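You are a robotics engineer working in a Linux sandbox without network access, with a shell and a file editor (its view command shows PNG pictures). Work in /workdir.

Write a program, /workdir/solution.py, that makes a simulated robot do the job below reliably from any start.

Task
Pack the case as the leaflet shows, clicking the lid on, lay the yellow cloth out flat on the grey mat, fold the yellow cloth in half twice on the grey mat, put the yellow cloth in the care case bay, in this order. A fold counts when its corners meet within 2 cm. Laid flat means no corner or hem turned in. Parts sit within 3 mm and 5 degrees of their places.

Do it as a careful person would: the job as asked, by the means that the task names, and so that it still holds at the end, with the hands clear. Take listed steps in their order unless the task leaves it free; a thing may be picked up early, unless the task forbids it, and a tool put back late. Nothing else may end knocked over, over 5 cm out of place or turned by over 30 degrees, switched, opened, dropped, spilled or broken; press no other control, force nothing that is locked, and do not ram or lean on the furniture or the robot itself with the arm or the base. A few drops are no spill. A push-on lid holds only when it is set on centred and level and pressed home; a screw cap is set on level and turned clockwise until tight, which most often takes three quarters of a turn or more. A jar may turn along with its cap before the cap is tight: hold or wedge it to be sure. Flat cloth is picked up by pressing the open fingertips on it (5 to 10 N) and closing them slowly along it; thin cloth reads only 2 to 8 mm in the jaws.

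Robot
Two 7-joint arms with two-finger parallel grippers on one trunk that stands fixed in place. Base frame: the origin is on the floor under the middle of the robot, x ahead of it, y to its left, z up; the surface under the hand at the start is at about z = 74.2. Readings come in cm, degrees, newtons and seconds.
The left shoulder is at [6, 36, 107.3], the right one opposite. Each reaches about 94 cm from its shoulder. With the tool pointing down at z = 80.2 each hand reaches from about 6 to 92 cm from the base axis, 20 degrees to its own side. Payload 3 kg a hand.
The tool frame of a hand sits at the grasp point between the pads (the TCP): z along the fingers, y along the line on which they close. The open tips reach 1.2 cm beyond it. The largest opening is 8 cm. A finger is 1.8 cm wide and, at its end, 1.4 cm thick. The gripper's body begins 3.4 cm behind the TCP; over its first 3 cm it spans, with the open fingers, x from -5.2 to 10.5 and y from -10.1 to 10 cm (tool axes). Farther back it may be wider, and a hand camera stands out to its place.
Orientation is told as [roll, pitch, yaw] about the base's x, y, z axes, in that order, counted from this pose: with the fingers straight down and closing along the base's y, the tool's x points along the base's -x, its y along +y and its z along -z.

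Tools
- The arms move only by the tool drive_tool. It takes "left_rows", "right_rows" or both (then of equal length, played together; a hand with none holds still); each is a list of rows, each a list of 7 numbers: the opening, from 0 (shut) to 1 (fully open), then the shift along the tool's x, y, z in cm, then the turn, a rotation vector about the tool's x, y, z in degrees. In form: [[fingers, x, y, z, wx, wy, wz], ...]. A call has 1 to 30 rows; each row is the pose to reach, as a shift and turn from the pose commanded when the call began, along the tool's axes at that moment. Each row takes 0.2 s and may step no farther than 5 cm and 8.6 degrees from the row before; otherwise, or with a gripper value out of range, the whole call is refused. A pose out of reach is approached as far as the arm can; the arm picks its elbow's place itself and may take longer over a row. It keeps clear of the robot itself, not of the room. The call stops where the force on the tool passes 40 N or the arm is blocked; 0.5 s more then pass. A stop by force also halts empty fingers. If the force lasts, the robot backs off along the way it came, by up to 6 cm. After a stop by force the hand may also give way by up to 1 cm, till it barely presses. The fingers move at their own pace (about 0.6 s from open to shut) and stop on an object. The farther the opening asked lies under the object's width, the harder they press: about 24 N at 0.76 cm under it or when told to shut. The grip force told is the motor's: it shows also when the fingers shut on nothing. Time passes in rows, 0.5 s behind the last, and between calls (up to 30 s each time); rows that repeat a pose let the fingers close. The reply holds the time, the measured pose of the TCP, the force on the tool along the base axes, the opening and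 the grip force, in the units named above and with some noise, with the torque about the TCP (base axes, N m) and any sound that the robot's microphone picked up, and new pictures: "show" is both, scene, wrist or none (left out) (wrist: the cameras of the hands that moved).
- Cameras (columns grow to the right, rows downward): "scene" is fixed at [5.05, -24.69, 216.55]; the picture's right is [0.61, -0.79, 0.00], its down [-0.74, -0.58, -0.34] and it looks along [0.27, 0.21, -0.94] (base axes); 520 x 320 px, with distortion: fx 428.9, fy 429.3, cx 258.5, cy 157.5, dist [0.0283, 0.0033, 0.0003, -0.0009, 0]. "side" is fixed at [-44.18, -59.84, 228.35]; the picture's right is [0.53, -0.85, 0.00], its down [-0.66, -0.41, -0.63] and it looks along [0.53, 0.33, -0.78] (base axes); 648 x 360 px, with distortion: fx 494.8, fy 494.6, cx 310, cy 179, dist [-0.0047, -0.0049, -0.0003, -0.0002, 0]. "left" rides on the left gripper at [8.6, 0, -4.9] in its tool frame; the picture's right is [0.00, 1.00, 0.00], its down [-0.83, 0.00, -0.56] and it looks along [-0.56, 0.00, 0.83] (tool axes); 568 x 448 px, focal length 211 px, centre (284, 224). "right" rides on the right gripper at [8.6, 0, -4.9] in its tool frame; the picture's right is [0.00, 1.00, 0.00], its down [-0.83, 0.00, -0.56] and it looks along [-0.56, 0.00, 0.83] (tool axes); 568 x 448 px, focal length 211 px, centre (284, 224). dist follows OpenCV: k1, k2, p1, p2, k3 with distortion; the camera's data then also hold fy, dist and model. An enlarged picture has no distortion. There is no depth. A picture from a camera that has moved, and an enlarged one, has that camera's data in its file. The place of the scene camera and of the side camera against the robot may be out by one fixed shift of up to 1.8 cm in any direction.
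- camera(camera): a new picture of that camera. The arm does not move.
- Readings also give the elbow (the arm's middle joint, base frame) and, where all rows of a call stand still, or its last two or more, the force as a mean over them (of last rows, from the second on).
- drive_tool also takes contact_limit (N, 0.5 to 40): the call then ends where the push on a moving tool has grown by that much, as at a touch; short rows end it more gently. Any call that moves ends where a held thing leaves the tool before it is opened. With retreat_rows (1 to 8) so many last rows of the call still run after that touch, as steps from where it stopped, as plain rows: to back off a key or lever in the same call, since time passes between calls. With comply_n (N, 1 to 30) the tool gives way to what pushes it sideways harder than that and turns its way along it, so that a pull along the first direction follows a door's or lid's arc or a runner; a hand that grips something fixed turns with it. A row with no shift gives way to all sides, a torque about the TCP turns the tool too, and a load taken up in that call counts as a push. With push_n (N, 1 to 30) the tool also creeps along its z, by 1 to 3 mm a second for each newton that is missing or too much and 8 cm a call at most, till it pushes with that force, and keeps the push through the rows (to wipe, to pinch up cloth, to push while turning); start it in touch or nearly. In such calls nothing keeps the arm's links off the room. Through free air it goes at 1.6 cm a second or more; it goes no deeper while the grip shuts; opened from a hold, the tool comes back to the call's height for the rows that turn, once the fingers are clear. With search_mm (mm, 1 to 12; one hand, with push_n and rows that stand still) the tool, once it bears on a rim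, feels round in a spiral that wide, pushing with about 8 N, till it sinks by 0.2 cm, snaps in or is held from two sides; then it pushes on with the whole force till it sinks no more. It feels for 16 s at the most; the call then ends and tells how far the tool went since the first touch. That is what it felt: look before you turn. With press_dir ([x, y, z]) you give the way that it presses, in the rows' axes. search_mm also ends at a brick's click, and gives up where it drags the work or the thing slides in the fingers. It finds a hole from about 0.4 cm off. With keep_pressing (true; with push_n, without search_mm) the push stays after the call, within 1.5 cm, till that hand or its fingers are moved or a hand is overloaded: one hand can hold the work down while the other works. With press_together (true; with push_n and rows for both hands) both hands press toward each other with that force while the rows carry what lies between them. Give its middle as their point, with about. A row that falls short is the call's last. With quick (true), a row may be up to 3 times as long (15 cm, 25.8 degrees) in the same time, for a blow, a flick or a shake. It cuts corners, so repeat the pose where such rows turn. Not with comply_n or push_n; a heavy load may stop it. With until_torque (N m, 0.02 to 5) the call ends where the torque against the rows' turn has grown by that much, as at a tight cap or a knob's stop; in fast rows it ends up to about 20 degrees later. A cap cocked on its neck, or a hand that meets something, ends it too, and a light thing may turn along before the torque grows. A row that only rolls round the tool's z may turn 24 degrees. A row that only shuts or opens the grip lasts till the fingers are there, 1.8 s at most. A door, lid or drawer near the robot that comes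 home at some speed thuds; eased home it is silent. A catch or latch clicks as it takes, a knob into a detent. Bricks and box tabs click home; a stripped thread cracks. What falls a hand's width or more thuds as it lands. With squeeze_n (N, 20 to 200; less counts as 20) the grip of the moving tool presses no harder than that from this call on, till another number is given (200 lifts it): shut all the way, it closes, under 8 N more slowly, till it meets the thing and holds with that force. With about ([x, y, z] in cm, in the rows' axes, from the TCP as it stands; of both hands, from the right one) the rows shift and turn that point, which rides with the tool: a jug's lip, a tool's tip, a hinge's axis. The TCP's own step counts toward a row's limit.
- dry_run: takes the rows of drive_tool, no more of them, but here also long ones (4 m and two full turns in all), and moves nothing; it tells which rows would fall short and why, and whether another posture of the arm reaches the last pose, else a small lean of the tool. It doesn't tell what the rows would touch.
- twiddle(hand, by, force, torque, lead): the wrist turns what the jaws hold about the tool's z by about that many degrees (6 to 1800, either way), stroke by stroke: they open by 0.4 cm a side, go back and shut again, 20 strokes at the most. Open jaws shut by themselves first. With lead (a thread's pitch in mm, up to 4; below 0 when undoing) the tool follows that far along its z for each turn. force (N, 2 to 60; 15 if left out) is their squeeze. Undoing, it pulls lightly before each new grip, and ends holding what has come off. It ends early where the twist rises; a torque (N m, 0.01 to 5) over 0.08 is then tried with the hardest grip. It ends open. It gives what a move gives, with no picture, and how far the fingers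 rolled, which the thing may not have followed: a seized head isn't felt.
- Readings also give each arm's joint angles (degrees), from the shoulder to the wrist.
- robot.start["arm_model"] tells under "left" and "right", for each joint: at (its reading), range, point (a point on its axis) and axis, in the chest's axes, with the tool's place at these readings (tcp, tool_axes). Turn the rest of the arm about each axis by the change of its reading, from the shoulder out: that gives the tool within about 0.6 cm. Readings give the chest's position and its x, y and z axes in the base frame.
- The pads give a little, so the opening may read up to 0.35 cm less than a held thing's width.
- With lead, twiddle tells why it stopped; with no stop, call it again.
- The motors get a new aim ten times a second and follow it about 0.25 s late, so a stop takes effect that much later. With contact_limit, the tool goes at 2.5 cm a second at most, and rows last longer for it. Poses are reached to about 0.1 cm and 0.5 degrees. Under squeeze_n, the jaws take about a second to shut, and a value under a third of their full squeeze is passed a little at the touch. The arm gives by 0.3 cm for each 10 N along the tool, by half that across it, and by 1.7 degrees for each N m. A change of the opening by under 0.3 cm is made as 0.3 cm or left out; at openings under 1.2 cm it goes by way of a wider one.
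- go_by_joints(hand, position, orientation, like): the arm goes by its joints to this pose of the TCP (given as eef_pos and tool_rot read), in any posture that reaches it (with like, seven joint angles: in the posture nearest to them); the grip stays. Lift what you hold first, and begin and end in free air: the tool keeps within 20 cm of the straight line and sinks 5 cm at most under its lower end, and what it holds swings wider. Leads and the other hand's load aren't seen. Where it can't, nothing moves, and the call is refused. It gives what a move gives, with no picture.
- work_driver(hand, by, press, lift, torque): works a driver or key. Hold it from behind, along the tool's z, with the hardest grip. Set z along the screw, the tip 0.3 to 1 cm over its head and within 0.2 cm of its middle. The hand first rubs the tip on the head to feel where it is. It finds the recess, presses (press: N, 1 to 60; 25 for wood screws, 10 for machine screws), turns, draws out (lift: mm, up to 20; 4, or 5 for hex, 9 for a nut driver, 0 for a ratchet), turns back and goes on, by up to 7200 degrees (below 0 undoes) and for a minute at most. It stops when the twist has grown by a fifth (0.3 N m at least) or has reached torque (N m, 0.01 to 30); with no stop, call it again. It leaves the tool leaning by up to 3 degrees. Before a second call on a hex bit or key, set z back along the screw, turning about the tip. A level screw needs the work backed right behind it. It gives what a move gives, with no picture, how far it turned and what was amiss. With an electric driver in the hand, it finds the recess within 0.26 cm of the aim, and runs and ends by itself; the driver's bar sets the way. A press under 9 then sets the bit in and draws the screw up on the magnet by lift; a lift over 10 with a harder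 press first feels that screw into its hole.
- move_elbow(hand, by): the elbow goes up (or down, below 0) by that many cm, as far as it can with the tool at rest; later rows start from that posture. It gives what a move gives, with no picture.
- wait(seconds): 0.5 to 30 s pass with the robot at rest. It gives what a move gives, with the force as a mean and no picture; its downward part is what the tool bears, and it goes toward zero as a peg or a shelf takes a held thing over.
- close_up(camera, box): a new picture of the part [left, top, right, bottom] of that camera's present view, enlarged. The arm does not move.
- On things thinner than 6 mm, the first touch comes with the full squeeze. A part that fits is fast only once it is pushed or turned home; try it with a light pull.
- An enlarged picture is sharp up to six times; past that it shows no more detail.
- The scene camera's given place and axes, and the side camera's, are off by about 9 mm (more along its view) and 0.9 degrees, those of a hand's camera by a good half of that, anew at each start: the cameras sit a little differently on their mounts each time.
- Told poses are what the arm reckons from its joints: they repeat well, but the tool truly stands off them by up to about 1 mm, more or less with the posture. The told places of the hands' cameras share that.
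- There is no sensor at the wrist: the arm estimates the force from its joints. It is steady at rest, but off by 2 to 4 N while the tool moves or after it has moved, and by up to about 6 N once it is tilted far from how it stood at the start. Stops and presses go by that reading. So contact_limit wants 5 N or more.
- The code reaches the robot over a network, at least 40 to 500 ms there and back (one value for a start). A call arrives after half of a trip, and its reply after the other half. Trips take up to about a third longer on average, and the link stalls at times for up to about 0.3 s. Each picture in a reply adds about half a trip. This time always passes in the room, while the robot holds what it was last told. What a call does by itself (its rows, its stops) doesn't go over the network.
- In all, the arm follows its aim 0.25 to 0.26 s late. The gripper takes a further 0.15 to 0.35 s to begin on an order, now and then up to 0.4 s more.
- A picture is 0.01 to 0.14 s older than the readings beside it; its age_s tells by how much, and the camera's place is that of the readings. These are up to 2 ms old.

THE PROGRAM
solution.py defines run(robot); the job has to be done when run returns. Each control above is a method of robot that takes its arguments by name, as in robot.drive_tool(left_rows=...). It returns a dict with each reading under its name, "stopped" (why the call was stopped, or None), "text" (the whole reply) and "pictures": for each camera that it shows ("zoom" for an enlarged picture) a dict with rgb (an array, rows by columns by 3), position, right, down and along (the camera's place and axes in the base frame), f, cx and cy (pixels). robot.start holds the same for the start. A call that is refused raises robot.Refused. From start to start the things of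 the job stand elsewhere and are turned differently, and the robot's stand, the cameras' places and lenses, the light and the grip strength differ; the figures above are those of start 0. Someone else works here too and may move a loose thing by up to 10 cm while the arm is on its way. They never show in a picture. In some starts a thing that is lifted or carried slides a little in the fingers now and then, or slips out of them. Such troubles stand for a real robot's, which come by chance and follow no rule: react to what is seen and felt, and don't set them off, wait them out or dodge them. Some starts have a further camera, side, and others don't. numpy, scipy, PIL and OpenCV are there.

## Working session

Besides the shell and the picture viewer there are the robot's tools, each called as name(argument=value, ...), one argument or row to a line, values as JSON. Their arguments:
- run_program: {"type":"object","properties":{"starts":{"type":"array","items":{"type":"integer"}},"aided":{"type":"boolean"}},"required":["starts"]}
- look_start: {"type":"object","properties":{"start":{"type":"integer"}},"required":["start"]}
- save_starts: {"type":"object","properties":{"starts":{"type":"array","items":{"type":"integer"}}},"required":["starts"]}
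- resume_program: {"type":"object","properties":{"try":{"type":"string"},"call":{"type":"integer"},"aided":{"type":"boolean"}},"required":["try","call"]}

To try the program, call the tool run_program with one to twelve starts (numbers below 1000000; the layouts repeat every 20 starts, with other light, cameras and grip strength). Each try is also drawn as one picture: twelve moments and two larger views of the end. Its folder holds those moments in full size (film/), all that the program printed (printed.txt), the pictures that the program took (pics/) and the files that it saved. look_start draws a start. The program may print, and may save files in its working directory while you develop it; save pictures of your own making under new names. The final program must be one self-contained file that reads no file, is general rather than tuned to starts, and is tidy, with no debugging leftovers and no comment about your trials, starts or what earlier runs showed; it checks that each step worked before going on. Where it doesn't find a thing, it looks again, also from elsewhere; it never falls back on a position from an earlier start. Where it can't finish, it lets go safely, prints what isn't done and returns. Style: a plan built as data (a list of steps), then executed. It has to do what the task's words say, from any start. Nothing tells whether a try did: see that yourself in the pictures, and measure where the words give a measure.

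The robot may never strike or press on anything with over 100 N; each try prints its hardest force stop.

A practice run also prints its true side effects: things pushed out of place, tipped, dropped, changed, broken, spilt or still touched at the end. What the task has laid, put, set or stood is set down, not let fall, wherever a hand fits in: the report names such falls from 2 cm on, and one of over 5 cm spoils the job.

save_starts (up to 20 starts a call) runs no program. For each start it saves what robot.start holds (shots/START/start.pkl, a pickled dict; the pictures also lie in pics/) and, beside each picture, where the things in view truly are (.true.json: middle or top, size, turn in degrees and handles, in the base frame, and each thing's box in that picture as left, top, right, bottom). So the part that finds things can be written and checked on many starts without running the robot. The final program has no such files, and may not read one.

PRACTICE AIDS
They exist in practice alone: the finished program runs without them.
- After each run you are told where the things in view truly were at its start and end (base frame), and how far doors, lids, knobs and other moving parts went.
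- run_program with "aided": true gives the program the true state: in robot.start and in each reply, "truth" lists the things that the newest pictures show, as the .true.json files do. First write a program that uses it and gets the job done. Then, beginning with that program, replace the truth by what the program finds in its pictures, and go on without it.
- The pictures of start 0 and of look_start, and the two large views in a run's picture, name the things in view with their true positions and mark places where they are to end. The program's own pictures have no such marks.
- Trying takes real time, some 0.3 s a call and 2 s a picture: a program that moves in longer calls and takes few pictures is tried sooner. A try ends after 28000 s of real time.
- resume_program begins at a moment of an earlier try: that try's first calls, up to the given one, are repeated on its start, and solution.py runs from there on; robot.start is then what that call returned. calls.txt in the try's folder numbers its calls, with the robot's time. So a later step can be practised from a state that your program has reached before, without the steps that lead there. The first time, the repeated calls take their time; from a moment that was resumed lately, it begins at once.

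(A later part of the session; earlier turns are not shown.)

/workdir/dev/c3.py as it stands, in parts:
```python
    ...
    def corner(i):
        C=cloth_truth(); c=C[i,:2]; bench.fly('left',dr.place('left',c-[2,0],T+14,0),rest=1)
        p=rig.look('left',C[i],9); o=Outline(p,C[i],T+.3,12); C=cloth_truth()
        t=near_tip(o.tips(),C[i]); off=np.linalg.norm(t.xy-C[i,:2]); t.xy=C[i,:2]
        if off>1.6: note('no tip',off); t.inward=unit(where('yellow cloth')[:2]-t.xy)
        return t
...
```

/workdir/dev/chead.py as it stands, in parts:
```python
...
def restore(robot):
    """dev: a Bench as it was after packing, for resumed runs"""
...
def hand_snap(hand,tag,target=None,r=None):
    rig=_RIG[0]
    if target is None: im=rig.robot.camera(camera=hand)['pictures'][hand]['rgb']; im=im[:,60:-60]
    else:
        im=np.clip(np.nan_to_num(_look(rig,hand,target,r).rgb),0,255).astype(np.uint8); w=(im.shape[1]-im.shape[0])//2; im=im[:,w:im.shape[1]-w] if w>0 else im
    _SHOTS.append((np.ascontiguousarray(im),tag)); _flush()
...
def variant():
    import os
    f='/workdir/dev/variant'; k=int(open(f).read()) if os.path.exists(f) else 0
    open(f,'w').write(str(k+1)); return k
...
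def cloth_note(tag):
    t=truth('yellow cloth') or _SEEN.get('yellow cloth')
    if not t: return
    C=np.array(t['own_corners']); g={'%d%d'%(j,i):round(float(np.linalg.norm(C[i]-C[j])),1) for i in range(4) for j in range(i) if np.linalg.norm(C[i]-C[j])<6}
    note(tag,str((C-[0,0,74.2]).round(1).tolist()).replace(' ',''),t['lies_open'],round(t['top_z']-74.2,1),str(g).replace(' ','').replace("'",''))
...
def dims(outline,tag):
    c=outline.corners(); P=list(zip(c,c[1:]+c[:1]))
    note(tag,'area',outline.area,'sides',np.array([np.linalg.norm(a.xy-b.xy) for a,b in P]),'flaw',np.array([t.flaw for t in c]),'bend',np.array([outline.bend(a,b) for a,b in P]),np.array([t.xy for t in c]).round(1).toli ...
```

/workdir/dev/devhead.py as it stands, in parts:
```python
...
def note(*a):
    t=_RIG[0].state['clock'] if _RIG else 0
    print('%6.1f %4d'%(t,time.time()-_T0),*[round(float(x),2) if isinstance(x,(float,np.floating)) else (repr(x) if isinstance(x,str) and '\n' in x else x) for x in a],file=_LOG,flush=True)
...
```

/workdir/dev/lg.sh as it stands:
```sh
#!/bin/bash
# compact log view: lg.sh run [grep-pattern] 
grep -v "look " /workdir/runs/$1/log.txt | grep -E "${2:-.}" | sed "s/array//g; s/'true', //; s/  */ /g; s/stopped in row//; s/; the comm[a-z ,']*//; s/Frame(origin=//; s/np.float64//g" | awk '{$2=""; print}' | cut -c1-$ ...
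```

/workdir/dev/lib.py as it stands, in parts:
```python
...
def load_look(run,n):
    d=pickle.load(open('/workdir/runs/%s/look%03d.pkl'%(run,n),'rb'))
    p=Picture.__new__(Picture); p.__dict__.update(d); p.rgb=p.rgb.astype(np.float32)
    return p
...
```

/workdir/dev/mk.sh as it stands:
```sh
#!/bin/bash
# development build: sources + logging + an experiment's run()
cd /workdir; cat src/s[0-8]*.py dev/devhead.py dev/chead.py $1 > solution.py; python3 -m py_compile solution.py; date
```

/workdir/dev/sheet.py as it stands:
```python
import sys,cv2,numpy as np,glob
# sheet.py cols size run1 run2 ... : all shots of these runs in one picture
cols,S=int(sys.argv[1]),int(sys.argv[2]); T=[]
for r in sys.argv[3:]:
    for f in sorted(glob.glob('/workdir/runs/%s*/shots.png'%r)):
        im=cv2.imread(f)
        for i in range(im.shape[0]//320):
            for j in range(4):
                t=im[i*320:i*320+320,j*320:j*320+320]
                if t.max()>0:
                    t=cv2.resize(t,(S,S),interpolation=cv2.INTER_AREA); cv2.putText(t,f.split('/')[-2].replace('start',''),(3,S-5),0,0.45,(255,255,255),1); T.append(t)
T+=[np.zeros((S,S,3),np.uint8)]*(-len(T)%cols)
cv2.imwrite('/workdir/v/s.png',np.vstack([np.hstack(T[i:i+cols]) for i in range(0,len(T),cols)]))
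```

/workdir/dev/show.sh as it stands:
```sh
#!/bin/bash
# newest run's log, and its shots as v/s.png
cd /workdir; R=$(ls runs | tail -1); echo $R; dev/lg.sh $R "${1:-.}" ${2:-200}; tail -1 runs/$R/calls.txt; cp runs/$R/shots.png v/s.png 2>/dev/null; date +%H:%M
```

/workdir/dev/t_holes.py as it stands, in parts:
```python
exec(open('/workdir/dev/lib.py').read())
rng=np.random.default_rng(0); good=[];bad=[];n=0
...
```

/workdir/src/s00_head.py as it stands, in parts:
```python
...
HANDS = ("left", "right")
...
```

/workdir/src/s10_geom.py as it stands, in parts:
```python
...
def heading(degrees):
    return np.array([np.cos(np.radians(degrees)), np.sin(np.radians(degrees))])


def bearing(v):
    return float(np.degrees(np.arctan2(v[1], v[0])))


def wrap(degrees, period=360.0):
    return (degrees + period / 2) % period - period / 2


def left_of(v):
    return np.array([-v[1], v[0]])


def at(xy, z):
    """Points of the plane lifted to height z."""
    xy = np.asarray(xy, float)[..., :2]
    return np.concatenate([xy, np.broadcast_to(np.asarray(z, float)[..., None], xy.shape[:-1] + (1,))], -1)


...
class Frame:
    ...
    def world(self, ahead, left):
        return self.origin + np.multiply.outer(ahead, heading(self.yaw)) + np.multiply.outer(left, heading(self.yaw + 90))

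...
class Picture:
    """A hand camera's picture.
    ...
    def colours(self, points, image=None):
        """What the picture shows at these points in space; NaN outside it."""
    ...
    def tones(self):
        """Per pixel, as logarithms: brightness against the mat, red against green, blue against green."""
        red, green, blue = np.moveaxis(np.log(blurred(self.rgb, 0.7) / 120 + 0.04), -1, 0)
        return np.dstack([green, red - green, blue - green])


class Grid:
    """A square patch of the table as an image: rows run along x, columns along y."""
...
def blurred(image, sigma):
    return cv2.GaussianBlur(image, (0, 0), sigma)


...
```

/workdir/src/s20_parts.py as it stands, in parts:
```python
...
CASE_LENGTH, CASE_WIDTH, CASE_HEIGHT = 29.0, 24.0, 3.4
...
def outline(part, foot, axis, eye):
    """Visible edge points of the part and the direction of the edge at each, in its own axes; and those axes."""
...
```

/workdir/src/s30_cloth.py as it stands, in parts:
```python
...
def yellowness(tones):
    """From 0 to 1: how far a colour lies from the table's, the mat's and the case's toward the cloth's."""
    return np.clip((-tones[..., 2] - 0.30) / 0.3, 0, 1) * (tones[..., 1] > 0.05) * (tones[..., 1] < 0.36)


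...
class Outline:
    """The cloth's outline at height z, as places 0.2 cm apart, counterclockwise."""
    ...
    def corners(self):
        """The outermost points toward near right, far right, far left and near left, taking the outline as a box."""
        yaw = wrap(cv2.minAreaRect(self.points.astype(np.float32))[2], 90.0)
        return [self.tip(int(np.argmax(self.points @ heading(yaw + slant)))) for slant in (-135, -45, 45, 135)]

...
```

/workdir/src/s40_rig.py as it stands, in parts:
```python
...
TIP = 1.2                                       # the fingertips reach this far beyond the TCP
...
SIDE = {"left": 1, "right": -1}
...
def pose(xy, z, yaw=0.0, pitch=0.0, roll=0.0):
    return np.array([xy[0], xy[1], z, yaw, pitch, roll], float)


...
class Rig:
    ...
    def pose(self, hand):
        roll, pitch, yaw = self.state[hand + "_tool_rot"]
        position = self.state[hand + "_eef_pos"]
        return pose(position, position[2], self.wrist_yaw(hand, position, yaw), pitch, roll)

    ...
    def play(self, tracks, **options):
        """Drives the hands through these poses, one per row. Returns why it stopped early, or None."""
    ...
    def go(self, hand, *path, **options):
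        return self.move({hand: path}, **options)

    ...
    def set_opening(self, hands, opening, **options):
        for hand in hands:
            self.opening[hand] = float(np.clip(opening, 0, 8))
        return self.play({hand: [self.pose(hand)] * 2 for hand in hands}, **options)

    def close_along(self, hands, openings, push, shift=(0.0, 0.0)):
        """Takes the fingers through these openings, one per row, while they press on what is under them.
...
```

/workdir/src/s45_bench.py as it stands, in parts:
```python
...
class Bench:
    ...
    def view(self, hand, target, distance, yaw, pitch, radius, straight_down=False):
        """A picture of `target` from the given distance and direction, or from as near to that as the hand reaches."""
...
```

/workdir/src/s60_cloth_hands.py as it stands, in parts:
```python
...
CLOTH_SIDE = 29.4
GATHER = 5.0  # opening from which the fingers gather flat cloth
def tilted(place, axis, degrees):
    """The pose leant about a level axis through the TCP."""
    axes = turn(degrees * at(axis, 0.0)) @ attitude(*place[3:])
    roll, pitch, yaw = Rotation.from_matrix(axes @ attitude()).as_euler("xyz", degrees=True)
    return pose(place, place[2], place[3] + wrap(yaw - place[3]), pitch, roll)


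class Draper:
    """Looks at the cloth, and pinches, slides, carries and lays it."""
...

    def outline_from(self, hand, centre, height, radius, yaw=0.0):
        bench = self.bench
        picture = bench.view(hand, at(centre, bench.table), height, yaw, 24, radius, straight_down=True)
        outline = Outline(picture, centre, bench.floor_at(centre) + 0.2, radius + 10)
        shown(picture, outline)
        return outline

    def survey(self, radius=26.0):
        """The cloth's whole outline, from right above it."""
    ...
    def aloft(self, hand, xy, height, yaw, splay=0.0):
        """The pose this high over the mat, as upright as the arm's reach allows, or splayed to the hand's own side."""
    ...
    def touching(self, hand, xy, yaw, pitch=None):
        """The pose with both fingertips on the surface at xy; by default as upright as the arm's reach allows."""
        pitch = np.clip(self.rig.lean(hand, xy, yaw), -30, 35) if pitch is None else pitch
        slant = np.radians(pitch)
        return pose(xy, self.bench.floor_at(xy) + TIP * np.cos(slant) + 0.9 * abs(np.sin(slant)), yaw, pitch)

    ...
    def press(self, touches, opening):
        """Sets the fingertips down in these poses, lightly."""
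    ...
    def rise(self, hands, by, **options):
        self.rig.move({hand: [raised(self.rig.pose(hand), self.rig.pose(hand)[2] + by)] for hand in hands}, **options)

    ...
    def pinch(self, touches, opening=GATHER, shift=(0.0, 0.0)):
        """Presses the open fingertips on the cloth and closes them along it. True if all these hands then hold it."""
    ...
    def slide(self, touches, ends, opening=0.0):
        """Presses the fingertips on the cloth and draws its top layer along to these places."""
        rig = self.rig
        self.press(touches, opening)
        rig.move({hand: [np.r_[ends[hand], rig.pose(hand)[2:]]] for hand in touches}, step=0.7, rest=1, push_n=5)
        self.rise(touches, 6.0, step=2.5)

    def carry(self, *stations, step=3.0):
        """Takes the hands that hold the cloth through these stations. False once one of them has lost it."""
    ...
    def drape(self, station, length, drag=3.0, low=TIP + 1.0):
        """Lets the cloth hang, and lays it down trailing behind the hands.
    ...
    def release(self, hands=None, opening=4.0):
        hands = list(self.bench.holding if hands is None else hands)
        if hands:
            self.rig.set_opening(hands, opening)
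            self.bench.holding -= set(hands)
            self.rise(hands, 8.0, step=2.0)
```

```bash
cd /workdir && rm -f dev/variant && cat > src/s80_fold.py <<'E'
# ---------------------------------------------------------------- the job: folding and stowing the cloth

TUNE = dict(bare=0.6, cover=0.25, fold_in=0.5, splay=16.0, drag=3.5, roll=0.0, low=TIP + 1.2, nose=0.35, span=4.7, tow=1.0)


class Folder:
    """Folds the cloth by lifting it along its middle line and laying it down with both halves trailing."""

    def __init__(self, draper):
        self.draper, self.bench, self.rig = draper, draper.bench, draper.rig

    def lay_folded(self, end, way, yaws, splay=0.0, drag=3.0, low=TIP + 1.0, roll=0.0):
        """Lays the cloth down along `way`, the fold line between the hands ending at `end`."""
        draper, rig = self.draper, self.rig
        apart = (rig.pose("left") - rig.pose("right"))[:2]
        offset = left_of(way) * np.sign(apart @ left_of(way)) * np.linalg.norm(apart) / 2

        def station(short, height):
            return {hand: tilted(draper.aloft(hand, end - short * way + SIDE[hand] * offset, height, yaws[hand], splay),
                                 left_of(way), roll * (short < 5)) for hand in HANDS}

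        draper.last_seen = end - way * CLOTH_SIDE / 4
        if not (draper.carry(station(CLOTH_SIDE / 3, 10.0)) and draper.drape(station, CLOTH_SIDE / 2, drag, low)):
            return False
        cloth_note("   laid")
        draper.release()
        return True

    def fold_once(self, outline):
        """Folds the flat cloth to a strip that runs along x, open to the left."""
        draper = self.draper
        near_right, far_right, far_left, near_left = (corner.xy for corner in outline.corners())
        touches = {}
        for hand, ends in (("left", near_right + near_left), ("right", far_right + far_left)):
            edge, inward = outline.edge(ends / 2)
            touches[hand] = draper.touching(hand, edge + 1.3 * inward, wrap(bearing(inward), 180))
        return draper.pinch(touches) and self.lay_folded(self.bench.mat.world(0.0, -4.5), heading(-90), {"left": 0, "right": 0})

    def bare_lower_hem(self, hem, inward):
        """Fingertips drag only the layer that they touch, so the upper hem is slid a little off the lower one."""
        draper, spring = self.draper, 0.15
        yaw, bared = bearing(inward), 0.0
        hem = draper.outline_from("left", hem, 14, 7, yaw, 10).edge(hem)[0]
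        for _ in range(4):
            shift, start = TUNE["bare"] - bared + spring, hem + (2.2 + bared) * inward
            draper.slide({"left": draper.touching("left", start, yaw)}, {"left": start + shift * inward}, GATHER)
            before, hem = hem, draper.outline_from("left", hem, 14, 7, yaw, 10).edge(hem)[0]
            bared = max(bared + shift - spring - (hem - before) @ inward, 0.0)
            cloth_note("   nudged %.2f %.2f" % (shift, bared))
            if bared > TUNE["bare"] - 0.15:
                break
        return hem

    def fold_again(self, outline):
        """Folds the strip to a packet with its back to the robot."""
        draper = self.draper
        near_right, far_right, far_left, near_left = (corner.xy for corner in outline.corners())
        hem, inward = outline.edge((near_left + far_left) / 2)
        back, across = outline.edge((near_right + far_right) / 2)
        hem = self.bare_lower_hem(hem, inward)
        splay = TUNE["splay"]
        heel = 0.9 * np.cos(np.radians(splay)) - TIP * np.sin(np.radians(splay))
        touches = {"left": draper.touching("left", hem + (TUNE["cover"] + heel) * inward, bearing(inward), -splay),
                   "right": draper.touching("right", back + (TUNE["fold_in"] + heel) * across, bearing(across), -splay)}
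        return draper.pinch(touches) and self.lay_folded(self.bench.mat.world(-6.0, 1.2), heading(180), {"left": -90, "right": 90},
                                                         splay, TUNE["drag"], TUNE["low"], TUNE["roll"])

    def stow(self, outline):
        """Takes the packet by a pleat along its back and lays it into the bay, the same way up."""
        draper, bench, rig = self.draper, self.bench, self.rig
        near_right, _, _, near_left = (corner.xy for corner in outline.corners())
        back, inward = outline.edge((near_right + near_left) / 2)
        yaw, span = bearing(inward) + 90, TUNE["span"]
        if not draper.pinch({"right": draper.touching("right", back + (TUNE["nose"] + span / 2) * inward, yaw)}, span, inward / 2):
            return False
        hand_snap("right", "held", rig.pose("right")[:3], 8)
        way = heading(bench.case.yaw + 180)
        end = bench.case.world(-CASE_LENGTH / 2 + 2.2 + span + TUNE["tow"], 0.0)

        def station(short, height):
            return {"right": draper.aloft("right", end - short * way, height + 0.4, bench.case.yaw + 90)}

        start = rig.pose("right")
        draper.last_seen = bench.case.world(-4.0, 0.0)
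        length = CLOTH_SIDE / 2 - 3.0
        if not draper.carry({"right": draper.aloft("right", start[:2] + 6 * inward, 9.0, yaw)},
                            {"right": draper.aloft("right", start[:2] + 7 * inward, 20.0, yaw)}, station(length - 1.7, 20.0)):
            return False
        cloth_note("   aloft")
        if not draper.drape(station, length, 0.5):
            return False
        cloth_note("   laid")
        draper.carry(station(-TUNE["tow"], TIP + 0.6))
        cloth_note("   towed")
        rig.set_opening(["right"], 1.3)
        rig.play({"right": [rig.pose("right")] * 5}, push_n=4)
        rig.close_along(["right"], [*np.linspace(1.3, span, 7), span, span], 5, -way / 2)
        cloth_note("   opened")
        bench.holding.clear()
        draper.rise(["right"], 8.0, step=2.0)
        return True

E
python3 - <<'E'
p='/workdir/src/s60_cloth_hands.py'; s=open(p).read()
s=s.replace('def outline_from(self, hand, centre, height, radius, yaw=0.0):','def outline_from(self, hand, centre, height, radius, yaw=0.0, pitch=24.0):').replace('height, yaw, 24, radius, straight_down=True)','height, yaw, pitch, radius, straight_down=True)')
open(p,'w').write(s)
E
cat > dev/c2.py <<'E'
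TRY='009_start0'
def run(robot):
    bench=restore(robot); dr=Draper(bench); f=Folder(dr); dr.last_seen=bench.mat.origin
    o=dr.survey(20); dims(o,'strip')
    if not f.fold_again(o): return
    o=dr.survey(14); dims(o,'packet')
    if not f.stow(o): return
    o=dr.survey(14); dims(o,'stowed')
E
dev/mk.sh dev/c2.py
```

```text
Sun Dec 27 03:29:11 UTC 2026
```

resume_program(
  try="036_start0",
  call=247,
  aided=true,
)

```text
start 0: the program ran to its end; ended at 594 s after 47 calls; force stops 0; side effects: none; picture: runs/045_start0/film.png
truly, at the start (base frame, cm): polish bottle middle [37.8, 37.2, 78.4], turned -79.0 degrees; wax tin middle [44.9, 41.0, 75.8], turned 169.0 degrees; rouge stick middle [46.4, 23.5, 77.0], turned -100.0 degrees; wax brush middle [54.3, 19.7, 77.8], turned 28.0 degrees; red lid middle [35.2, 18.0, 74.6], turned -126.0 degrees; yellow cloth middle [58.6, 31.5, 75.8], its own corners [[55.6, 42.4, 74.1], [55.5, 33.3, 74.1], [69.1, 23.7, 74.1], [48.5, 27.6, 74.1]], 30% lying open; grey mat top [51.0, -3.5, 74.2], turned -90.0 degrees; care case bay top [44.1, -36.0, 74.6], turned -90.0 degrees; pine care case middle [48.0, -36.0, 75.7], turned -90.0 degrees; leaflet middle [79.4, -28.9, 87.3], turned -107.0 degrees
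truly, at the end (base frame, cm): polish bottle middle [58.0, -27.4, 78.9], turned -80.0 degrees; wax tin middle [58.1, -33.9, 76.4], turned -42.0 degrees; rouge stick middle [58.0, -40.1, 77.6], turned -100.0 degrees; wax brush middle [58.0, -44.9, 78.4], turned -22.0 degrees; red lid middle [58.1, -33.9, 77.9], turned -126.0 degrees; yellow cloth middle [52.4, -5.9, 75.2], its own corners [[56.0, -4.5, 74.3], [62.9, -4.5, 74.4], [58.1, 3.7, 74.5], [57.7, 2.7, 74.5]], 35% lying open; grey mat top [51.0, -3.5, 74.2], turned -90.0 degrees; care case bay top [44.1, -36.0, 74.6], turned -90.0 degrees; pine care case middle [48.0, -36.0, 75.7], turned -90.0 degrees; leaflet middle [79.4, -28.9, 87.3], turned -107.0 degrees
```

```bash
cd /workdir && dev/show.sh . 170
```

```text
045_start0
504.6  restored 009_start0 ([50.92, -3.45]), yaw=0.0)
506.2  strip area 438.8 sides [29.54 14.47 29.39 14.11] flaw [0.24 0.29 0.22 0.79] bend [0.14 0.17 0.61 0.17] [[36.3, -9.7], [65.8, -9.6], [65.6, 4.9], [36.3, 4.4]]
506.2  strip [[36.1,4.7,0.1],[65.4,4.6,0.1],[65.9,5.1,0.2],[36.4,4.5,0.3]] 0.53 1.2 {12:0.7,03:0.4}
520.6  press ('l', ([ 50.94, 2.89, -90.39, 0. ]), ([ 0.01, -0.02, 0.24]), (3.5))
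525.2  nudged 0.75 0.23 [[36.1,4.7,0.1],[65.4,4.6,0.1],[65.8,4.8,0.1],[36.6,4.3,0.4]] 0.51 1.0 {12:0.4,03:0.7}
530.3  press ('l', ([ 50.93, 2.29, -90.39, 0. ]), ([ 0.02, -0.07, 0.22]), (4.3))
534.8  nudged 0.52 0.58 [[36.1,4.7,0.1],[65.4,4.6,0.1],[65.8,4.8,0.1],[36.7,4.3,0.3]] 0.52 1.0 {12:0.4,03:0.7}
546.1  press ('l', ([ 50.95, 3.92, -90.39, -16. ]), ([0.02, 0.02, 0.2 ]), (4.2)) ('r', ([ 51.06, -8.67, 90. , -16. ]), ([0.06, 0.06, 0.16]), (3.3))
554.7  pinch [('left', 0.22), ('right', 0.2)]
554.7  pinched [[36.4,2.9,0.1],[65.4,3.8,0.1],[63.7,4.6,0.1],[38.9,3.5,0.3]] 0.46 2.5 {12:1.9,03:2.6}
560.3  hung [[55.4,-4.1,0.1],[61.3,-2.9,0.1],[61.2,4.3,3.6],[61.0,2.9,4.2]] 0.14 18.5 {23:1.5}
560.3  [(0.2, ([-0.9, 0.2, -0.5])), (0.22, ([ 1. , -0.3, -1.1]))]
567.0  laid [[56.0,-4.5,0.1],[62.8,-4.4,0.5],[57.9,3.7,0.5],[57.4,2.8,0.4]] 0.32 3.8 {23:1.0}
578.1  packet area 299.37 sides [17.03 14.33 21.07 12.64] flaw [5.04 0.73 2.19 0.25] bend [1.66 1.86 4.94 0.61] [[43.5, -8.2], [57.9, -17.2], [62.5, -3.6], [43.0, 4.4]]
578.1  packet [[56.0,-4.5,0.1],[62.9,-4.5,0.2],[57.9,3.7,0.5],[57.4,2.8,0.4]] 0.35 3.9 {23:1.0}
586.9  press ('r', ([45.51, -1.9 , 89.63, 0. ]), ([ 0.07, -0.04, 0.14]), (4.9))
593.5  pinch [('right', 0.0)]
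593.5  pinched [[56.0,-4.5,0.1],[62.9,-4.5,0.2],[58.1,3.7,0.3],[57.7,2.7,0.3]] 0.35 3.9 {23:1.1}
593.5  CLOTH LOST {'right'} [([47.21, -1.84, 76.22])]
294 593.5 s drive_tool
03:33
```

View /workdir/v/s.png

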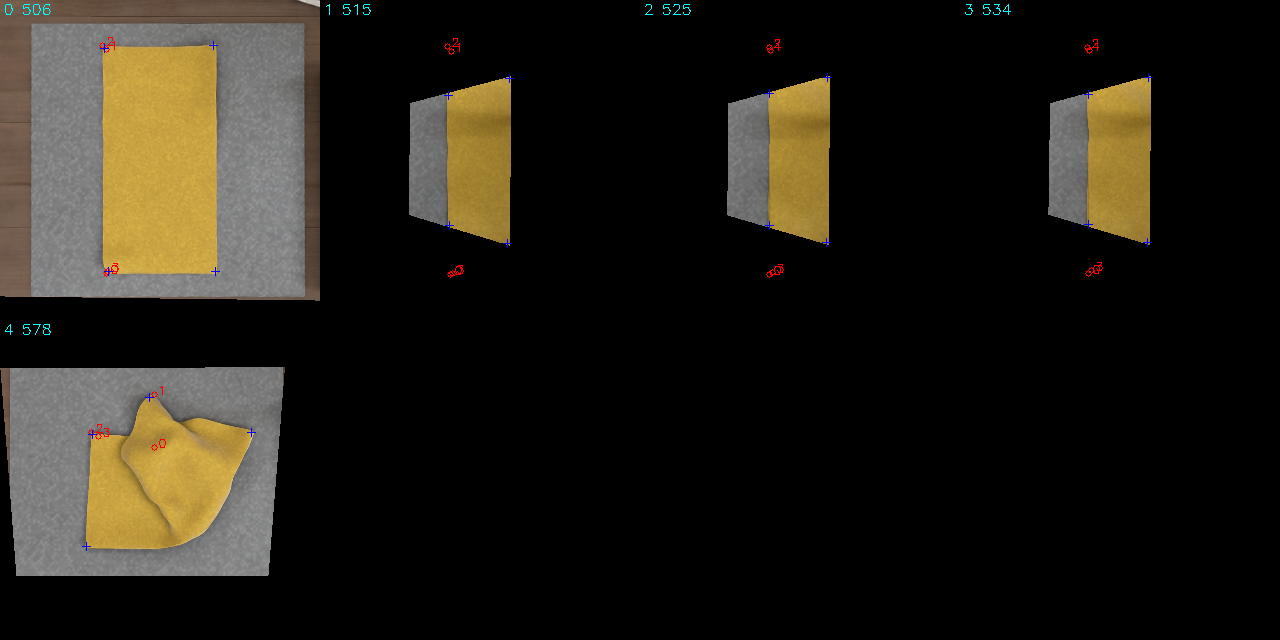

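```bash
cd /workdir && cat dev/lib.py; cat > dev/t_hem.py <<'E'
import sys,pickle,glob,numpy as np,cv2
src=''.join(open(f).read() for f in sorted(glob.glob('/workdir/src/s[0-3]*.py'))); exec(src)
def load(f):
    d=pickle.load(open(f,'rb')); p=Picture.__new__(Picture); p.__dict__.update(d); p.rgb=p.rgb.astype(np.float32); return p
T=[];P=[]
for f in ['045_start0/look002','045_start0/look003','045_start0/look004','038_start0/look003','041_start0/look002']:
    p=load('/workdir/runs/'+f+'.pkl'); print(p.rgb.shape,p.f,p.position)
    g=Grid((51,4),4,40); v=g.view(p,74.35); im=np.clip(np.nan_to_num(v),0,255).astype(np.uint8)[::-1,::-1]; T.append(im)
    L=np.log(v[...,:2].sum(-1)); hp=blurred(L,1)-blurred(np.nan_to_num(L,nan=5),6)
    P.append(np.dstack([np.clip(128+np.nan_to_num(hp)*2000,0,255).astype(np.uint8)[::-1,::-1]]*3))
cv2.imwrite('/workdir/v/s.png',np.vstack([np.hstack(T),np.hstack(P)])[:,:,::-1])
E
python3 dev/t_hem.py
```

```text
import glob, pickle, sys
sys.path.insert(0,'/workdir/dev')
from util import *
def note(*a): print(*a)
_src=''.join(open(f).read() for f in sorted(glob.glob('/workdir/src/s[0-8]*.py')))
exec(compile(_src,'solution_src','exec'))
np.set_printoptions(precision=2,suppress=True,linewidth=200)
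def load_look(run,n):
    d=pickle.load(open('/workdir/runs/%s/look%03d.pkl'%(run,n),'rb'))
    p=Picture.__new__(Picture); p.__dict__.update(d); p.rgb=p.rgb.astype(np.float32)
    return p
def img(p,gain=1.0):
    return np.clip(np.nan_to_num(p.rgb)*gain,0,255).astype(np.uint8).copy()
def dots(im,uv,col=(0,255,255),r=1):
    for u in np.asarray(uv).reshape(-1,2):
        if np.isfinite(u).all() and np.abs(u).max()<1e4: cv2.circle(im,(int(round(u[0])),int(round(u[1]))),r,col,-1)
    return im
(448, 568, 3) 412.3 [51.40523577  4.9079132  88.39995215]
(448, 568, 3) 408.5 [51.1453923   5.04761022 88.21967649]
(448, 568, 3) 408.5 [51.26697163  4.63726716 88.21821361]
(448, 568, 3) 357.3 [51.86576008  4.86730679 88.42925946]
(448, 568, 3) 357.6 [51.19550283  4.88932251 88.47037997]
```

View /workdir/v/s.png

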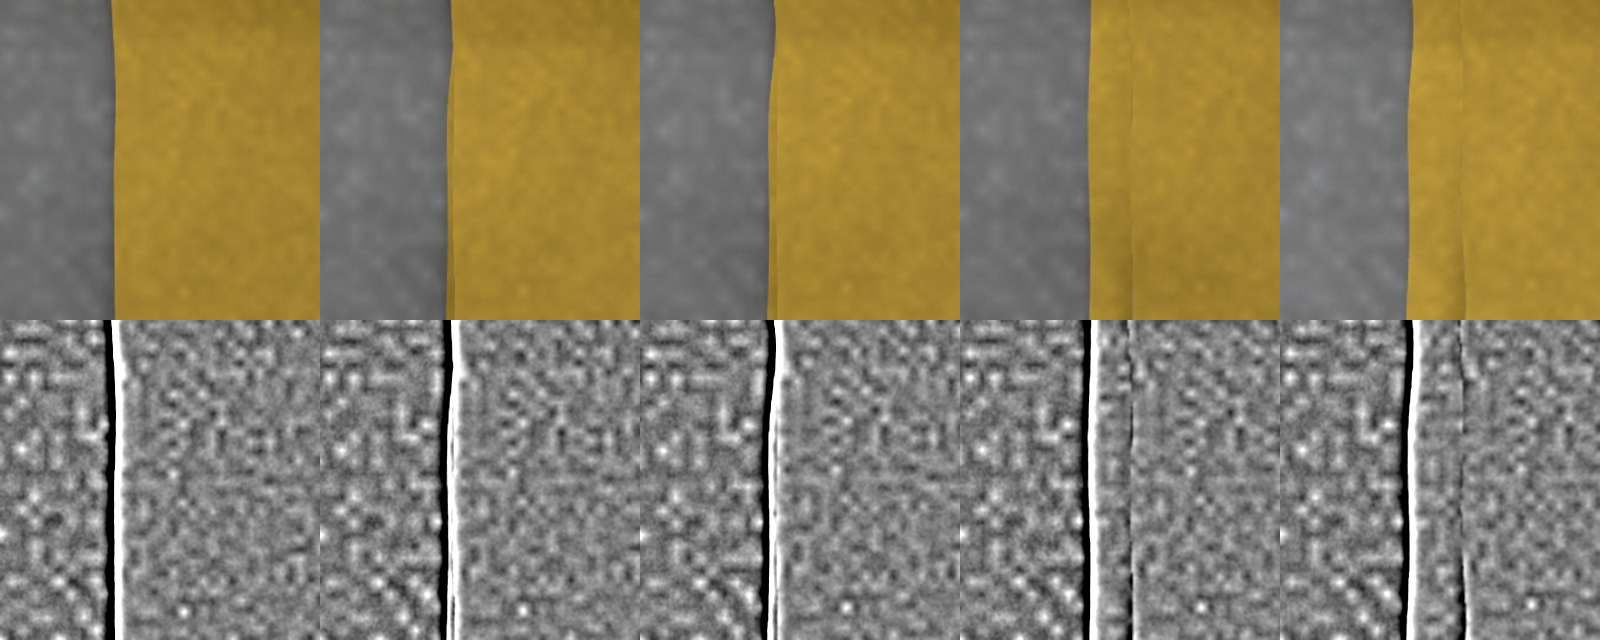

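```bash
cd /workdir && cat > dev/t_hem.py <<'E'
exec(open('/workdir/dev/lib.py').read())
def upper_hem(picture, hem, inward, z, half=4.0):
    step=0.025
    along,into=np.arange(-half,half,step),np.arange(-0.6,2.6,step)
    pts=at(hem+along[:,None,None]*left_of(inward)+into[None,:,None]*inward,z)
    rgb=picture.colours(pts); 
    yellow=picture.colours(pts,yellowness(picture.tones()).astype(np.float32))
    rim=ndimage.gaussian_filter1d((1-np.nan_to_num(yellow)).sum(1)*step+into[0],4)
    L=np.log(np.nan_to_num(rgb[...,:2].sum(-1),nan=200))
    g=lambda s:ndimage.gaussian_filter(L,(5,s),order=(0,1))
    R=g(.9)-g(2.5)
    R[into[None]<rim[:,None]+.2]=0
    R=R/np.median(np.abs(R[R!=0]))
    R=np.clip(R,-3,8)[::8]
    score=R[0].copy(); back=[]
    for r in R[1:]:
        c=np.stack([np.roll(score,k)-abs(k)*1.0 for k in(-1,0,1)]); back.append(c.argmax(0)-1); score=c.max(0)+r
    j=int(score.argmax()); path=[j]
    for b in back[::-1]: j=j-b[j]; path.append(j)
    path=np.array(path[::-1])
    return into[path]-rim[::8],score.max()/len(R),R,path
T=[]
for r,n in [('045_start0',2),('045_start0',3),('045_start0',4),('038_start0',2),('038_start0',3),('041_start0',2),('040_start0',2),('039_start0',2)]:
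    p=load_look(r,n); o=Outline(p,(51,4),74.35,9); hem,inw=o.edge(np.array([51,5.]))
    e,s,R,path=upper_hem(p,hem,inw,74.35); print(r,n,hem,round(s,2),e[[7,20,32]])
    im=cv2.resize(np.clip(100+R*19,0,255).astype(np.uint8),(128,320),interpolation=0); T.append(im)
cv2.imwrite('/workdir/v/s.png',np.hstack(T))
E
python3 dev/t_hem.py
```

```text
045_start0 2 [51.    5.06] 1.64 [0.71 0.61 0.48]
045_start0 3 [51.    4.73] 1.8 [0.26 0.4  0.27]
045_start0 4 [50.99  4.7 ] 3.51 [0.21 0.21 0.26]
038_start0 2 [51.    5.06] 1.35 [1.04 0.94 0.75]
038_start0 3 [51.   4.7] 7.07 [1.03 1.04 1.07]
041_start0 2 [51.    4.73] 6.17 [1.4  1.34 1.33]
040_start0 2 [51.    4.69] 7.32 [1.34 1.34 1.33]
039_start0 2 [51.    4.68] 5.91 [1.52 1.41 1.37]
```

View /workdir/v/s.png

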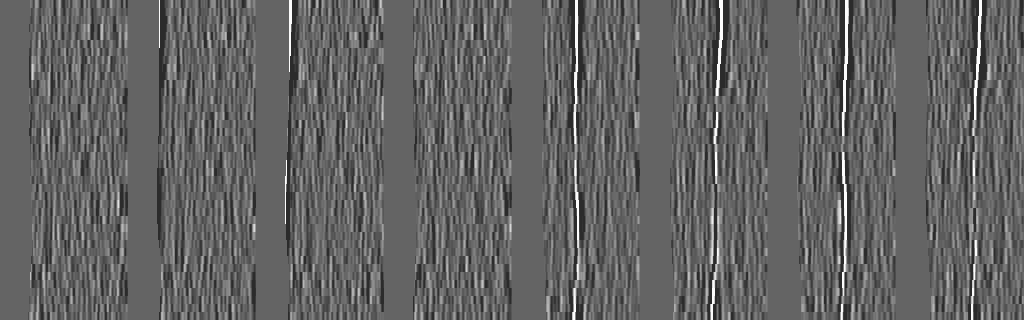

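```bash
cd /workdir && rm -f dev/variant && cat >> src/s30_cloth.py <<'E'

def bared_width(picture, hem, inward, z):
    """How much of the lower layer shows beside the upper one's hem, a faint line; None if there is no such line."""
    step = 0.025
    along, into = np.arange(-4.0, 4.0, step), np.arange(-0.6, 2.6, step)
    points = at(hem + along[:, None, None] * left_of(inward) + into[:, None] * inward, z)
    yellow = np.nan_to_num(picture.colours(points, yellowness(picture.tones()).astype(np.float32)))
    depth = into - into[0] - ndimage.gaussian_filter1d((1 - yellow).sum(1) * step, 4)[:, None]
    bright = np.log(np.nan_to_num(picture.colours(points)[..., :2].sum(-1), nan=200) + 1)
    sharp, soft = (ndimage.gaussian_filter(bright, (5, width), order=(0, 1)) for width in (0.9, 2.5))
    line = np.clip((sharp - soft) / (np.median(np.abs(sharp - soft)) + 1e-6), -3, 8) * (depth > 0.2)
    score, total = np.zeros(len(into)), np.zeros(len(into))
    for row, depths in zip(line[::8], depth[::8]):
        options = np.stack([np.roll(score, shift) - abs(shift) for shift in (-1, 0, 1)])
        score, total = options.max(0) + row, total[(np.arange(len(into)) + 1 - options.argmax(0)) % len(into)] + depths
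    rows = len(line[::8])
    note("      line", score.max() / rows, total[np.argmax(score)] / rows)
    return total[np.argmax(score)] / rows if score.max() > 2.8 * rows else None

E
python3 - <<'E'
p='/workdir/src/s80_fold.py'; s=open(p).read()
a=s.index('        draper, spring = self.draper'); b=s.index('    def fold_again')
s=s[:a]+'''        draper, z = self.draper, self.bench.mat_top + 0.15
        yaw, spring, bared, shift = bearing(inward), 0.4, 0.0, 0.0
        for attempt in range(4):
            picture = self.bench.view("left", at(hem, z), 13, yaw, 10, 6, straight_down=True)
            before, hem = hem, Outline(picture, hem, z, 8).edge(hem)[0]
            seen = bared_width(picture, hem, inward, z)
            bared = max(bared + shift - spring - (hem - before) @ inward, 0.0) if seen is None else seen
            cloth_note("   bared %.2f %.2f" % (shift, bared))
            if bared > 0.6 or attempt == 3:
                return hem
            shift, start = TUNE["bare"] - bared + spring, hem + (2.2 + bared) * inward
            draper.slide({"left": draper.touching("left", start, yaw)}, {"left": start + shift * inward}, GATHER)

'''+s[b:]
s=s.replace('bare=0.6, cover=0.25','bare=0.95, cover=0.35')
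open(p,'w').write(s)
E
cat > dev/c2.py <<'E'
TRY='009_start0'
def run(robot):
    bench=restore(robot); dr=Draper(bench); f=Folder(dr); dr.last_seen=bench.mat.origin
    if robot.start['clock']<520:
        o=dr.survey(20); dims(o,'strip')
        if not f.fold_again(o): return
    o=dr.survey(14); dims(o,'packet')
    if not f.stow(o): return
    o=dr.survey(14); dims(o,'stowed')
E
dev/mk.sh dev/c2.py
```

```text
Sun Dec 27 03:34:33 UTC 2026
```

resume_program(
  try="036_start0",
  call=247,
  aided=true,
)

```text
start 0: the program ran to its end; ended at 613 s after 56 calls; force stops 0; side effects: none; picture: runs/046_start0/film.png
truly, at the start (base frame, cm): polish bottle middle [37.8, 37.2, 78.4], turned -79.0 degrees; wax tin middle [44.9, 41.0, 75.8], turned 169.0 degrees; rouge stick middle [46.4, 23.5, 77.0], turned -100.0 degrees; wax brush middle [54.3, 19.7, 77.8], turned 28.0 degrees; red lid middle [35.2, 18.0, 74.6], turned -126.0 degrees; yellow cloth middle [58.6, 31.5, 75.8], its own corners [[55.6, 42.4, 74.1], [55.5, 33.3, 74.1], [69.1, 23.7, 74.1], [48.5, 27.6, 74.1]], 30% lying open; grey mat top [51.0, -3.5, 74.2], turned -90.0 degrees; care case bay top [44.1, -36.0, 74.6], turned -90.0 degrees; pine care case middle [48.0, -36.0, 75.7], turned -90.0 degrees; leaflet middle [79.4, -28.9, 87.3], turned -107.0 degrees
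truly, at the end (base frame, cm): polish bottle middle [58.0, -27.4, 78.9], turned -80.0 degrees; wax tin middle [58.1, -33.9, 76.4], turned -42.0 degrees; rouge stick middle [58.0, -40.1, 77.6], turned -100.0 degrees; wax brush middle [58.0, -44.9, 78.4], turned -22.0 degrees; red lid middle [58.1, -33.9, 77.9], turned -126.0 degrees; yellow cloth middle [45.7, -37.2, 76.0], its own corners [[49.7, -28.4, 74.7], [49.7, -44.0, 74.8], [50.2, -30.4, 74.8], [47.2, -27.1, 75.6]], 26% lying open; grey mat top [51.0, -3.5, 74.2], turned -90.0 degrees; care case bay top [44.1, -36.0, 74.6], turned -90.0 degrees; pine care case middle [48.0, -36.0, 75.7], turned -90.0 degrees; leaflet middle [79.4, -28.9, 87.3], turned -107.0 degrees
```

resume_program(
  try="043_start0",
  call=336,
  aided=true,
)

```text
start 0: the program ran to its end; ended at 678 s after 11 calls; force stops 0; side effects: none; picture: runs/047_start0/film.png
truly, at the start (base frame, cm): polish bottle middle [37.8, 37.2, 78.4], turned -79.0 degrees; wax tin middle [44.9, 41.0, 75.8], turned 169.0 degrees; rouge stick middle [46.4, 23.5, 77.0], turned -100.0 degrees; wax brush middle [54.3, 19.7, 77.8], turned 28.0 degrees; red lid middle [35.2, 18.0, 74.6], turned -126.0 degrees; yellow cloth middle [58.6, 31.5, 75.8], its own corners [[55.6, 42.4, 74.1], [55.5, 33.3, 74.1], [69.1, 23.7, 74.1], [48.5, 27.6, 74.1]], 30% lying open; grey mat top [51.0, -3.5, 74.2], turned -90.0 degrees; care case bay top [44.1, -36.0, 74.6], turned -90.0 degrees; pine care case middle [48.0, -36.0, 75.7], turned -90.0 degrees; leaflet middle [79.4, -28.9, 87.3], turned -107.0 degrees
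truly, at the end (base frame, cm): polish bottle middle [58.0, -27.4, 78.9], turned -80.0 degrees; wax tin middle [58.1, -33.9, 76.4], turned -42.0 degrees; rouge stick middle [58.0, -40.1, 77.6], turned -100.0 degrees; wax brush middle [58.0, -44.9, 78.4], turned -22.0 degrees; red lid middle [58.1, -33.9, 77.9], turned -126.0 degrees; yellow cloth middle [50.0, -2.7, 74.7], its own corners [[56.8, 5.2, 74.6], [57.2, 4.3, 74.4], [55.6, 4.8, 74.9], [55.7, 3.2, 74.3]], 27% lying open; grey mat top [51.0, -3.5, 74.2], turned -90.0 degrees; care case bay top [44.1, -36.0, 74.6], turned -90.0 degrees; pine care case middle [48.0, -36.0, 75.7], turned -90.0 degrees; leaflet middle [79.4, -28.9, 87.3], turned -107.0 degrees
```

```bash
cd /workdir && for r in 046 047; do dev/lg.sh ${r}_start0 . 150 | grep -v -e area -e press; done; python3 dev/sheet.py 4 320 046 047
```

```text
504.6  restored 009_start0 ([50.92, -3.45]), yaw=0.0)
506.1  strip [[36.1,4.7,0.1],[65.4,4.6,0.1],[65.9,5.1,0.2],[36.4,4.5,0.3]] 0.53 1.2 {12:0.7,03:0.4}
514.6  line 1.45 0.45
514.6  bared 0.00 0.00 [[36.1,4.7,0.1],[65.4,4.6,0.1],[65.9,5.1,0.2],[36.4,4.5,0.3]] 0.53 1.2 {12:0.7,03:0.4}
524.4  line 6.93 0.63
524.4  bared 1.35 0.63 [[36.1,4.7,0.1],[65.4,4.6,0.1],[65.7,4.7,0.1],[36.9,4.2,0.4]] 0.52 1.1 {12:0.3,03:1.0}
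542.2  pinch [('left', 0.23), ('right', 0.23)]
542.2  pinched [[36.7,4.2,0.1],[65.3,3.9,0.1],[63.6,4.6,0.1],[38.6,3.5,0.3]] 0.46 2.6 {12:1.8,03:2.0}
547.9  hung [[55.9,-5.6,0.1],[63.5,-2.2,0.1],[62.8,3.6,3.8],[59.6,3.6,4.3]] 0.14 18.6 {23:3.2}
547.9  [(0.2, ([0. , 0.6, 0.2])), (0.23, ([ 0.2, -1.3, -0.4]))]
554.3  laid [[55.5,-5.7,0.1],[62.5,-4.7,0.1],[57.9,4.0,0.1],[56.8,3.3,0.1]] 0.3 4.3 {23:1.3}
566.2  packet [[55.5,-5.8,0.1],[62.7,-4.6,0.1],[58.3,4.0,0.1],[56.9,3.2,0.2]] 0.3 3.5 {23:1.6}
581.5  pinch [('right', 0.22)]
581.5  pinched [[55.5,-5.8,0.1],[62.2,-4.7,0.1],[57.5,3.9,0.1],[57.0,3.1,0.1]] 0.26 4.4 {23:0.9}
590.2  aloft [[49.6,-28.5,1.2],[49.8,-44.0,0.5],[50.6,-31.1,8.6],[52.9,-28.8,6.1]] 0.15 21.0 {03:5.9,23:4.1}
593.4  hung [[49.6,-28.4,1.1],[49.7,-43.9,0.7],[50.4,-31.0,4.0],[53.6,-29.1,1.5]] 0.16 16.3 {02:4.0,03:4.1,23:4.5}
593.4  [(0.22, ([ 1.2, 0. , -0.4]))]
599.6  laid [[49.6,-28.4,0.5],[49.7,-44.0,0.5],[48.2,-30.5,0.7],[48.0,-27.2,1.3]] 0.24 5.0 {02:2.5,03:2.2,23:3.4}
601.3  towed [[49.6,-28.5,0.5],[49.7,-44.0,0.6],[47.6,-30.4,0.7],[47.2,-27.2,1.3]] 0.25 4.7 {02:2.8,03:2.8,23:3.3}
607.0  opened [[49.7,-28.4,0.5],[49.7,-44.0,0.6],[50.0,-30.7,0.7],[47.2,-27.1,1.4]] 0.25 4.6 {02:2.3,03:3.0,23:4.6}
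612.5  stowed [[49.7,-28.4,0.5],[49.7,-44.0,0.6],[50.2,-30.4,0.6],[47.2,-27.1,1.4]] 0.26 5.2 {02:2.1,03:3.0,23:4.5}
661.2  restored 009_start0 ([50.92, -3.45]), yaw=0.0)
662.7  packet [[56.7,5.2,0.4],[57.2,4.3,0.2],[56.2,4.6,0.6],[55.7,3.1,0.1]] 0.27 2.1 {01:1.0,02:0.8,12:1.1,03:2.3,13:1.9,23:1.7}
678.2  pinch [('right', 0.0)]
678.2  pinched [[56.8,5.2,0.4],[57.2,4.3,0.2],[55.6,4.8,0.7],[55.7,3.2,0.1]] 0.27 2.1 {01:1.0,02:1.3,12:1.7,03:2.3,13:1.9,23:1.7}
678.2  CLOTH LOST {'right'} [([46.34, -2.37, 76.36])]
```

View /workdir/v/s.png

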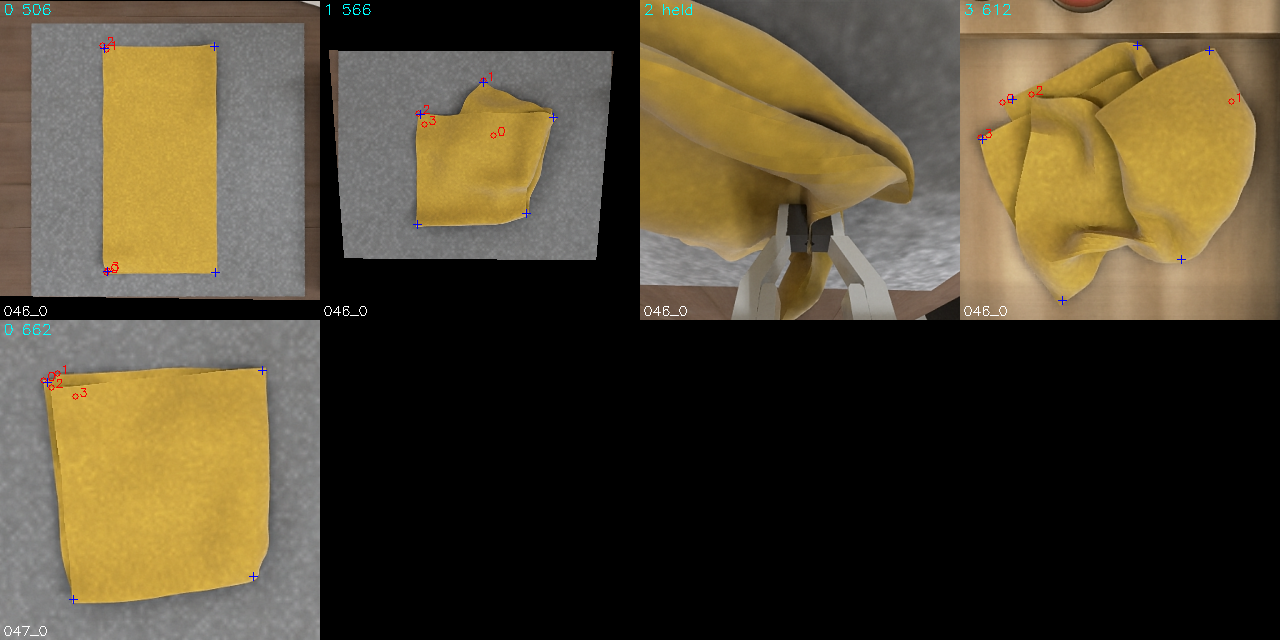

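```bash
cd /workdir && rm -f dev/variant && grep -n close_up runs/039_start0/calls.txt | tail -4; cat > dev/c2.py <<'E'
TRY='009_start0'
def plough(dr,start,way,dist,yaw,opening=0.,h='right',push=3):
    rig=dr.rig; dr.press({h:dr.touching(h,start,yaw)},opening); p=rig.pose(h); n=int(np.ceil(dist/.8))
    for k in range(1,n+1):
        rig.go(h,np.r_[p[:2]+way*dist*k/n,rig.pose(h)[2:]],step=.4,rest=1,push_n=push); cloth_note('  %.1f z%.2f'%(dist*k/n,rig.pose(h)[2]-p[2]))
    hand_snap(h,'pushed',rig.pose(h)[:3],6)
    dr.rise([h],5,step=1.5,rest=1); cloth_note('up')
def run(robot):
    k=variant(); note('variant',k)
    bench=restore(robot); dr=Draper(bench); f=Folder(dr); dr.last_seen=bench.mat.origin-[0,2]; rig=bench.rig
    o=dr.survey(14); dims(o,'packet'); P=o.points; c=o.corners()[2].xy
    near=P[np.linalg.norm(P-c,axis=1)<4]; X,Y=near.max(0)
    if k in(0,1):
        plough(dr,np.array([X-2.4,Y+.9+.5]),np.array([0,-1.]),3.2,90,.8)
        o=dr.survey(14); P=o.points; c=o.corners()[2].xy; near=P[np.linalg.norm(P-c,axis=1)<4]; X,Y=near.max(0)
        plough(dr,np.array([X+.9+.5,Y-2.4]),np.array([-1.,0]),3.2,0,.8)
    else:
        w=heading(-135); plough(dr,np.array([X,Y])-w*.8,w,4.4,45,1.2)
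    o=dr.survey(14); dims(o,'packet')
E
dev/mk.sh dev/c2.py
```

```text
259:259 526.4 s close_up
268:268 546.8 s close_up
279:279 572.2 s close_up
299:299 613.3 s close_up
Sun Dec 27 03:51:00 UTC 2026
```

resume_program(
  try="043_start0",
  call=336,
  aided=true,
)

```text
start 0: the program ran to its end; ended at 700 s after 26 calls; force stops 0; side effects: none; picture: runs/048_start0/film.png
truly, at the start (base frame, cm): polish bottle middle [37.8, 37.2, 78.4], turned -79.0 degrees; wax tin middle [44.9, 41.0, 75.8], turned 169.0 degrees; rouge stick middle [46.4, 23.5, 77.0], turned -100.0 degrees; wax brush middle [54.3, 19.7, 77.8], turned 28.0 degrees; red lid middle [35.2, 18.0, 74.6], turned -126.0 degrees; yellow cloth middle [58.6, 31.5, 75.8], its own corners [[55.6, 42.4, 74.1], [55.5, 33.3, 74.1], [69.1, 23.7, 74.1], [48.5, 27.6, 74.1]], 30% lying open; grey mat top [51.0, -3.5, 74.2], turned -90.0 degrees; care case bay top [44.1, -36.0, 74.6], turned -90.0 degrees; pine care case middle [48.0, -36.0, 75.7], turned -90.0 degrees; leaflet middle [79.4, -28.9, 87.3], turned -107.0 degrees
truly, at the end (base frame, cm): polish bottle middle [58.0, -27.4, 78.9], turned -80.0 degrees; wax tin middle [58.1, -33.9, 76.4], turned -42.0 degrees; rouge stick middle [58.0, -40.1, 77.6], turned -100.0 degrees; wax brush middle [58.0, -44.9, 78.4], turned -22.0 degrees; red lid middle [58.1, -33.9, 77.9], turned -126.0 degrees; yellow cloth middle [48.7, -4.0, 74.7], its own corners [[55.7, 2.8, 74.4], [56.0, 2.2, 74.3], [55.5, 2.5, 75.0], [54.8, 2.2, 74.4]], 26% lying open; grey mat top [51.0, -3.5, 74.2], turned -90.0 degrees; care case bay top [44.1, -36.0, 74.6], turned -90.0 degrees; leaflet middle [79.4, -28.9, 87.3], turned -107.0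 degrees
```

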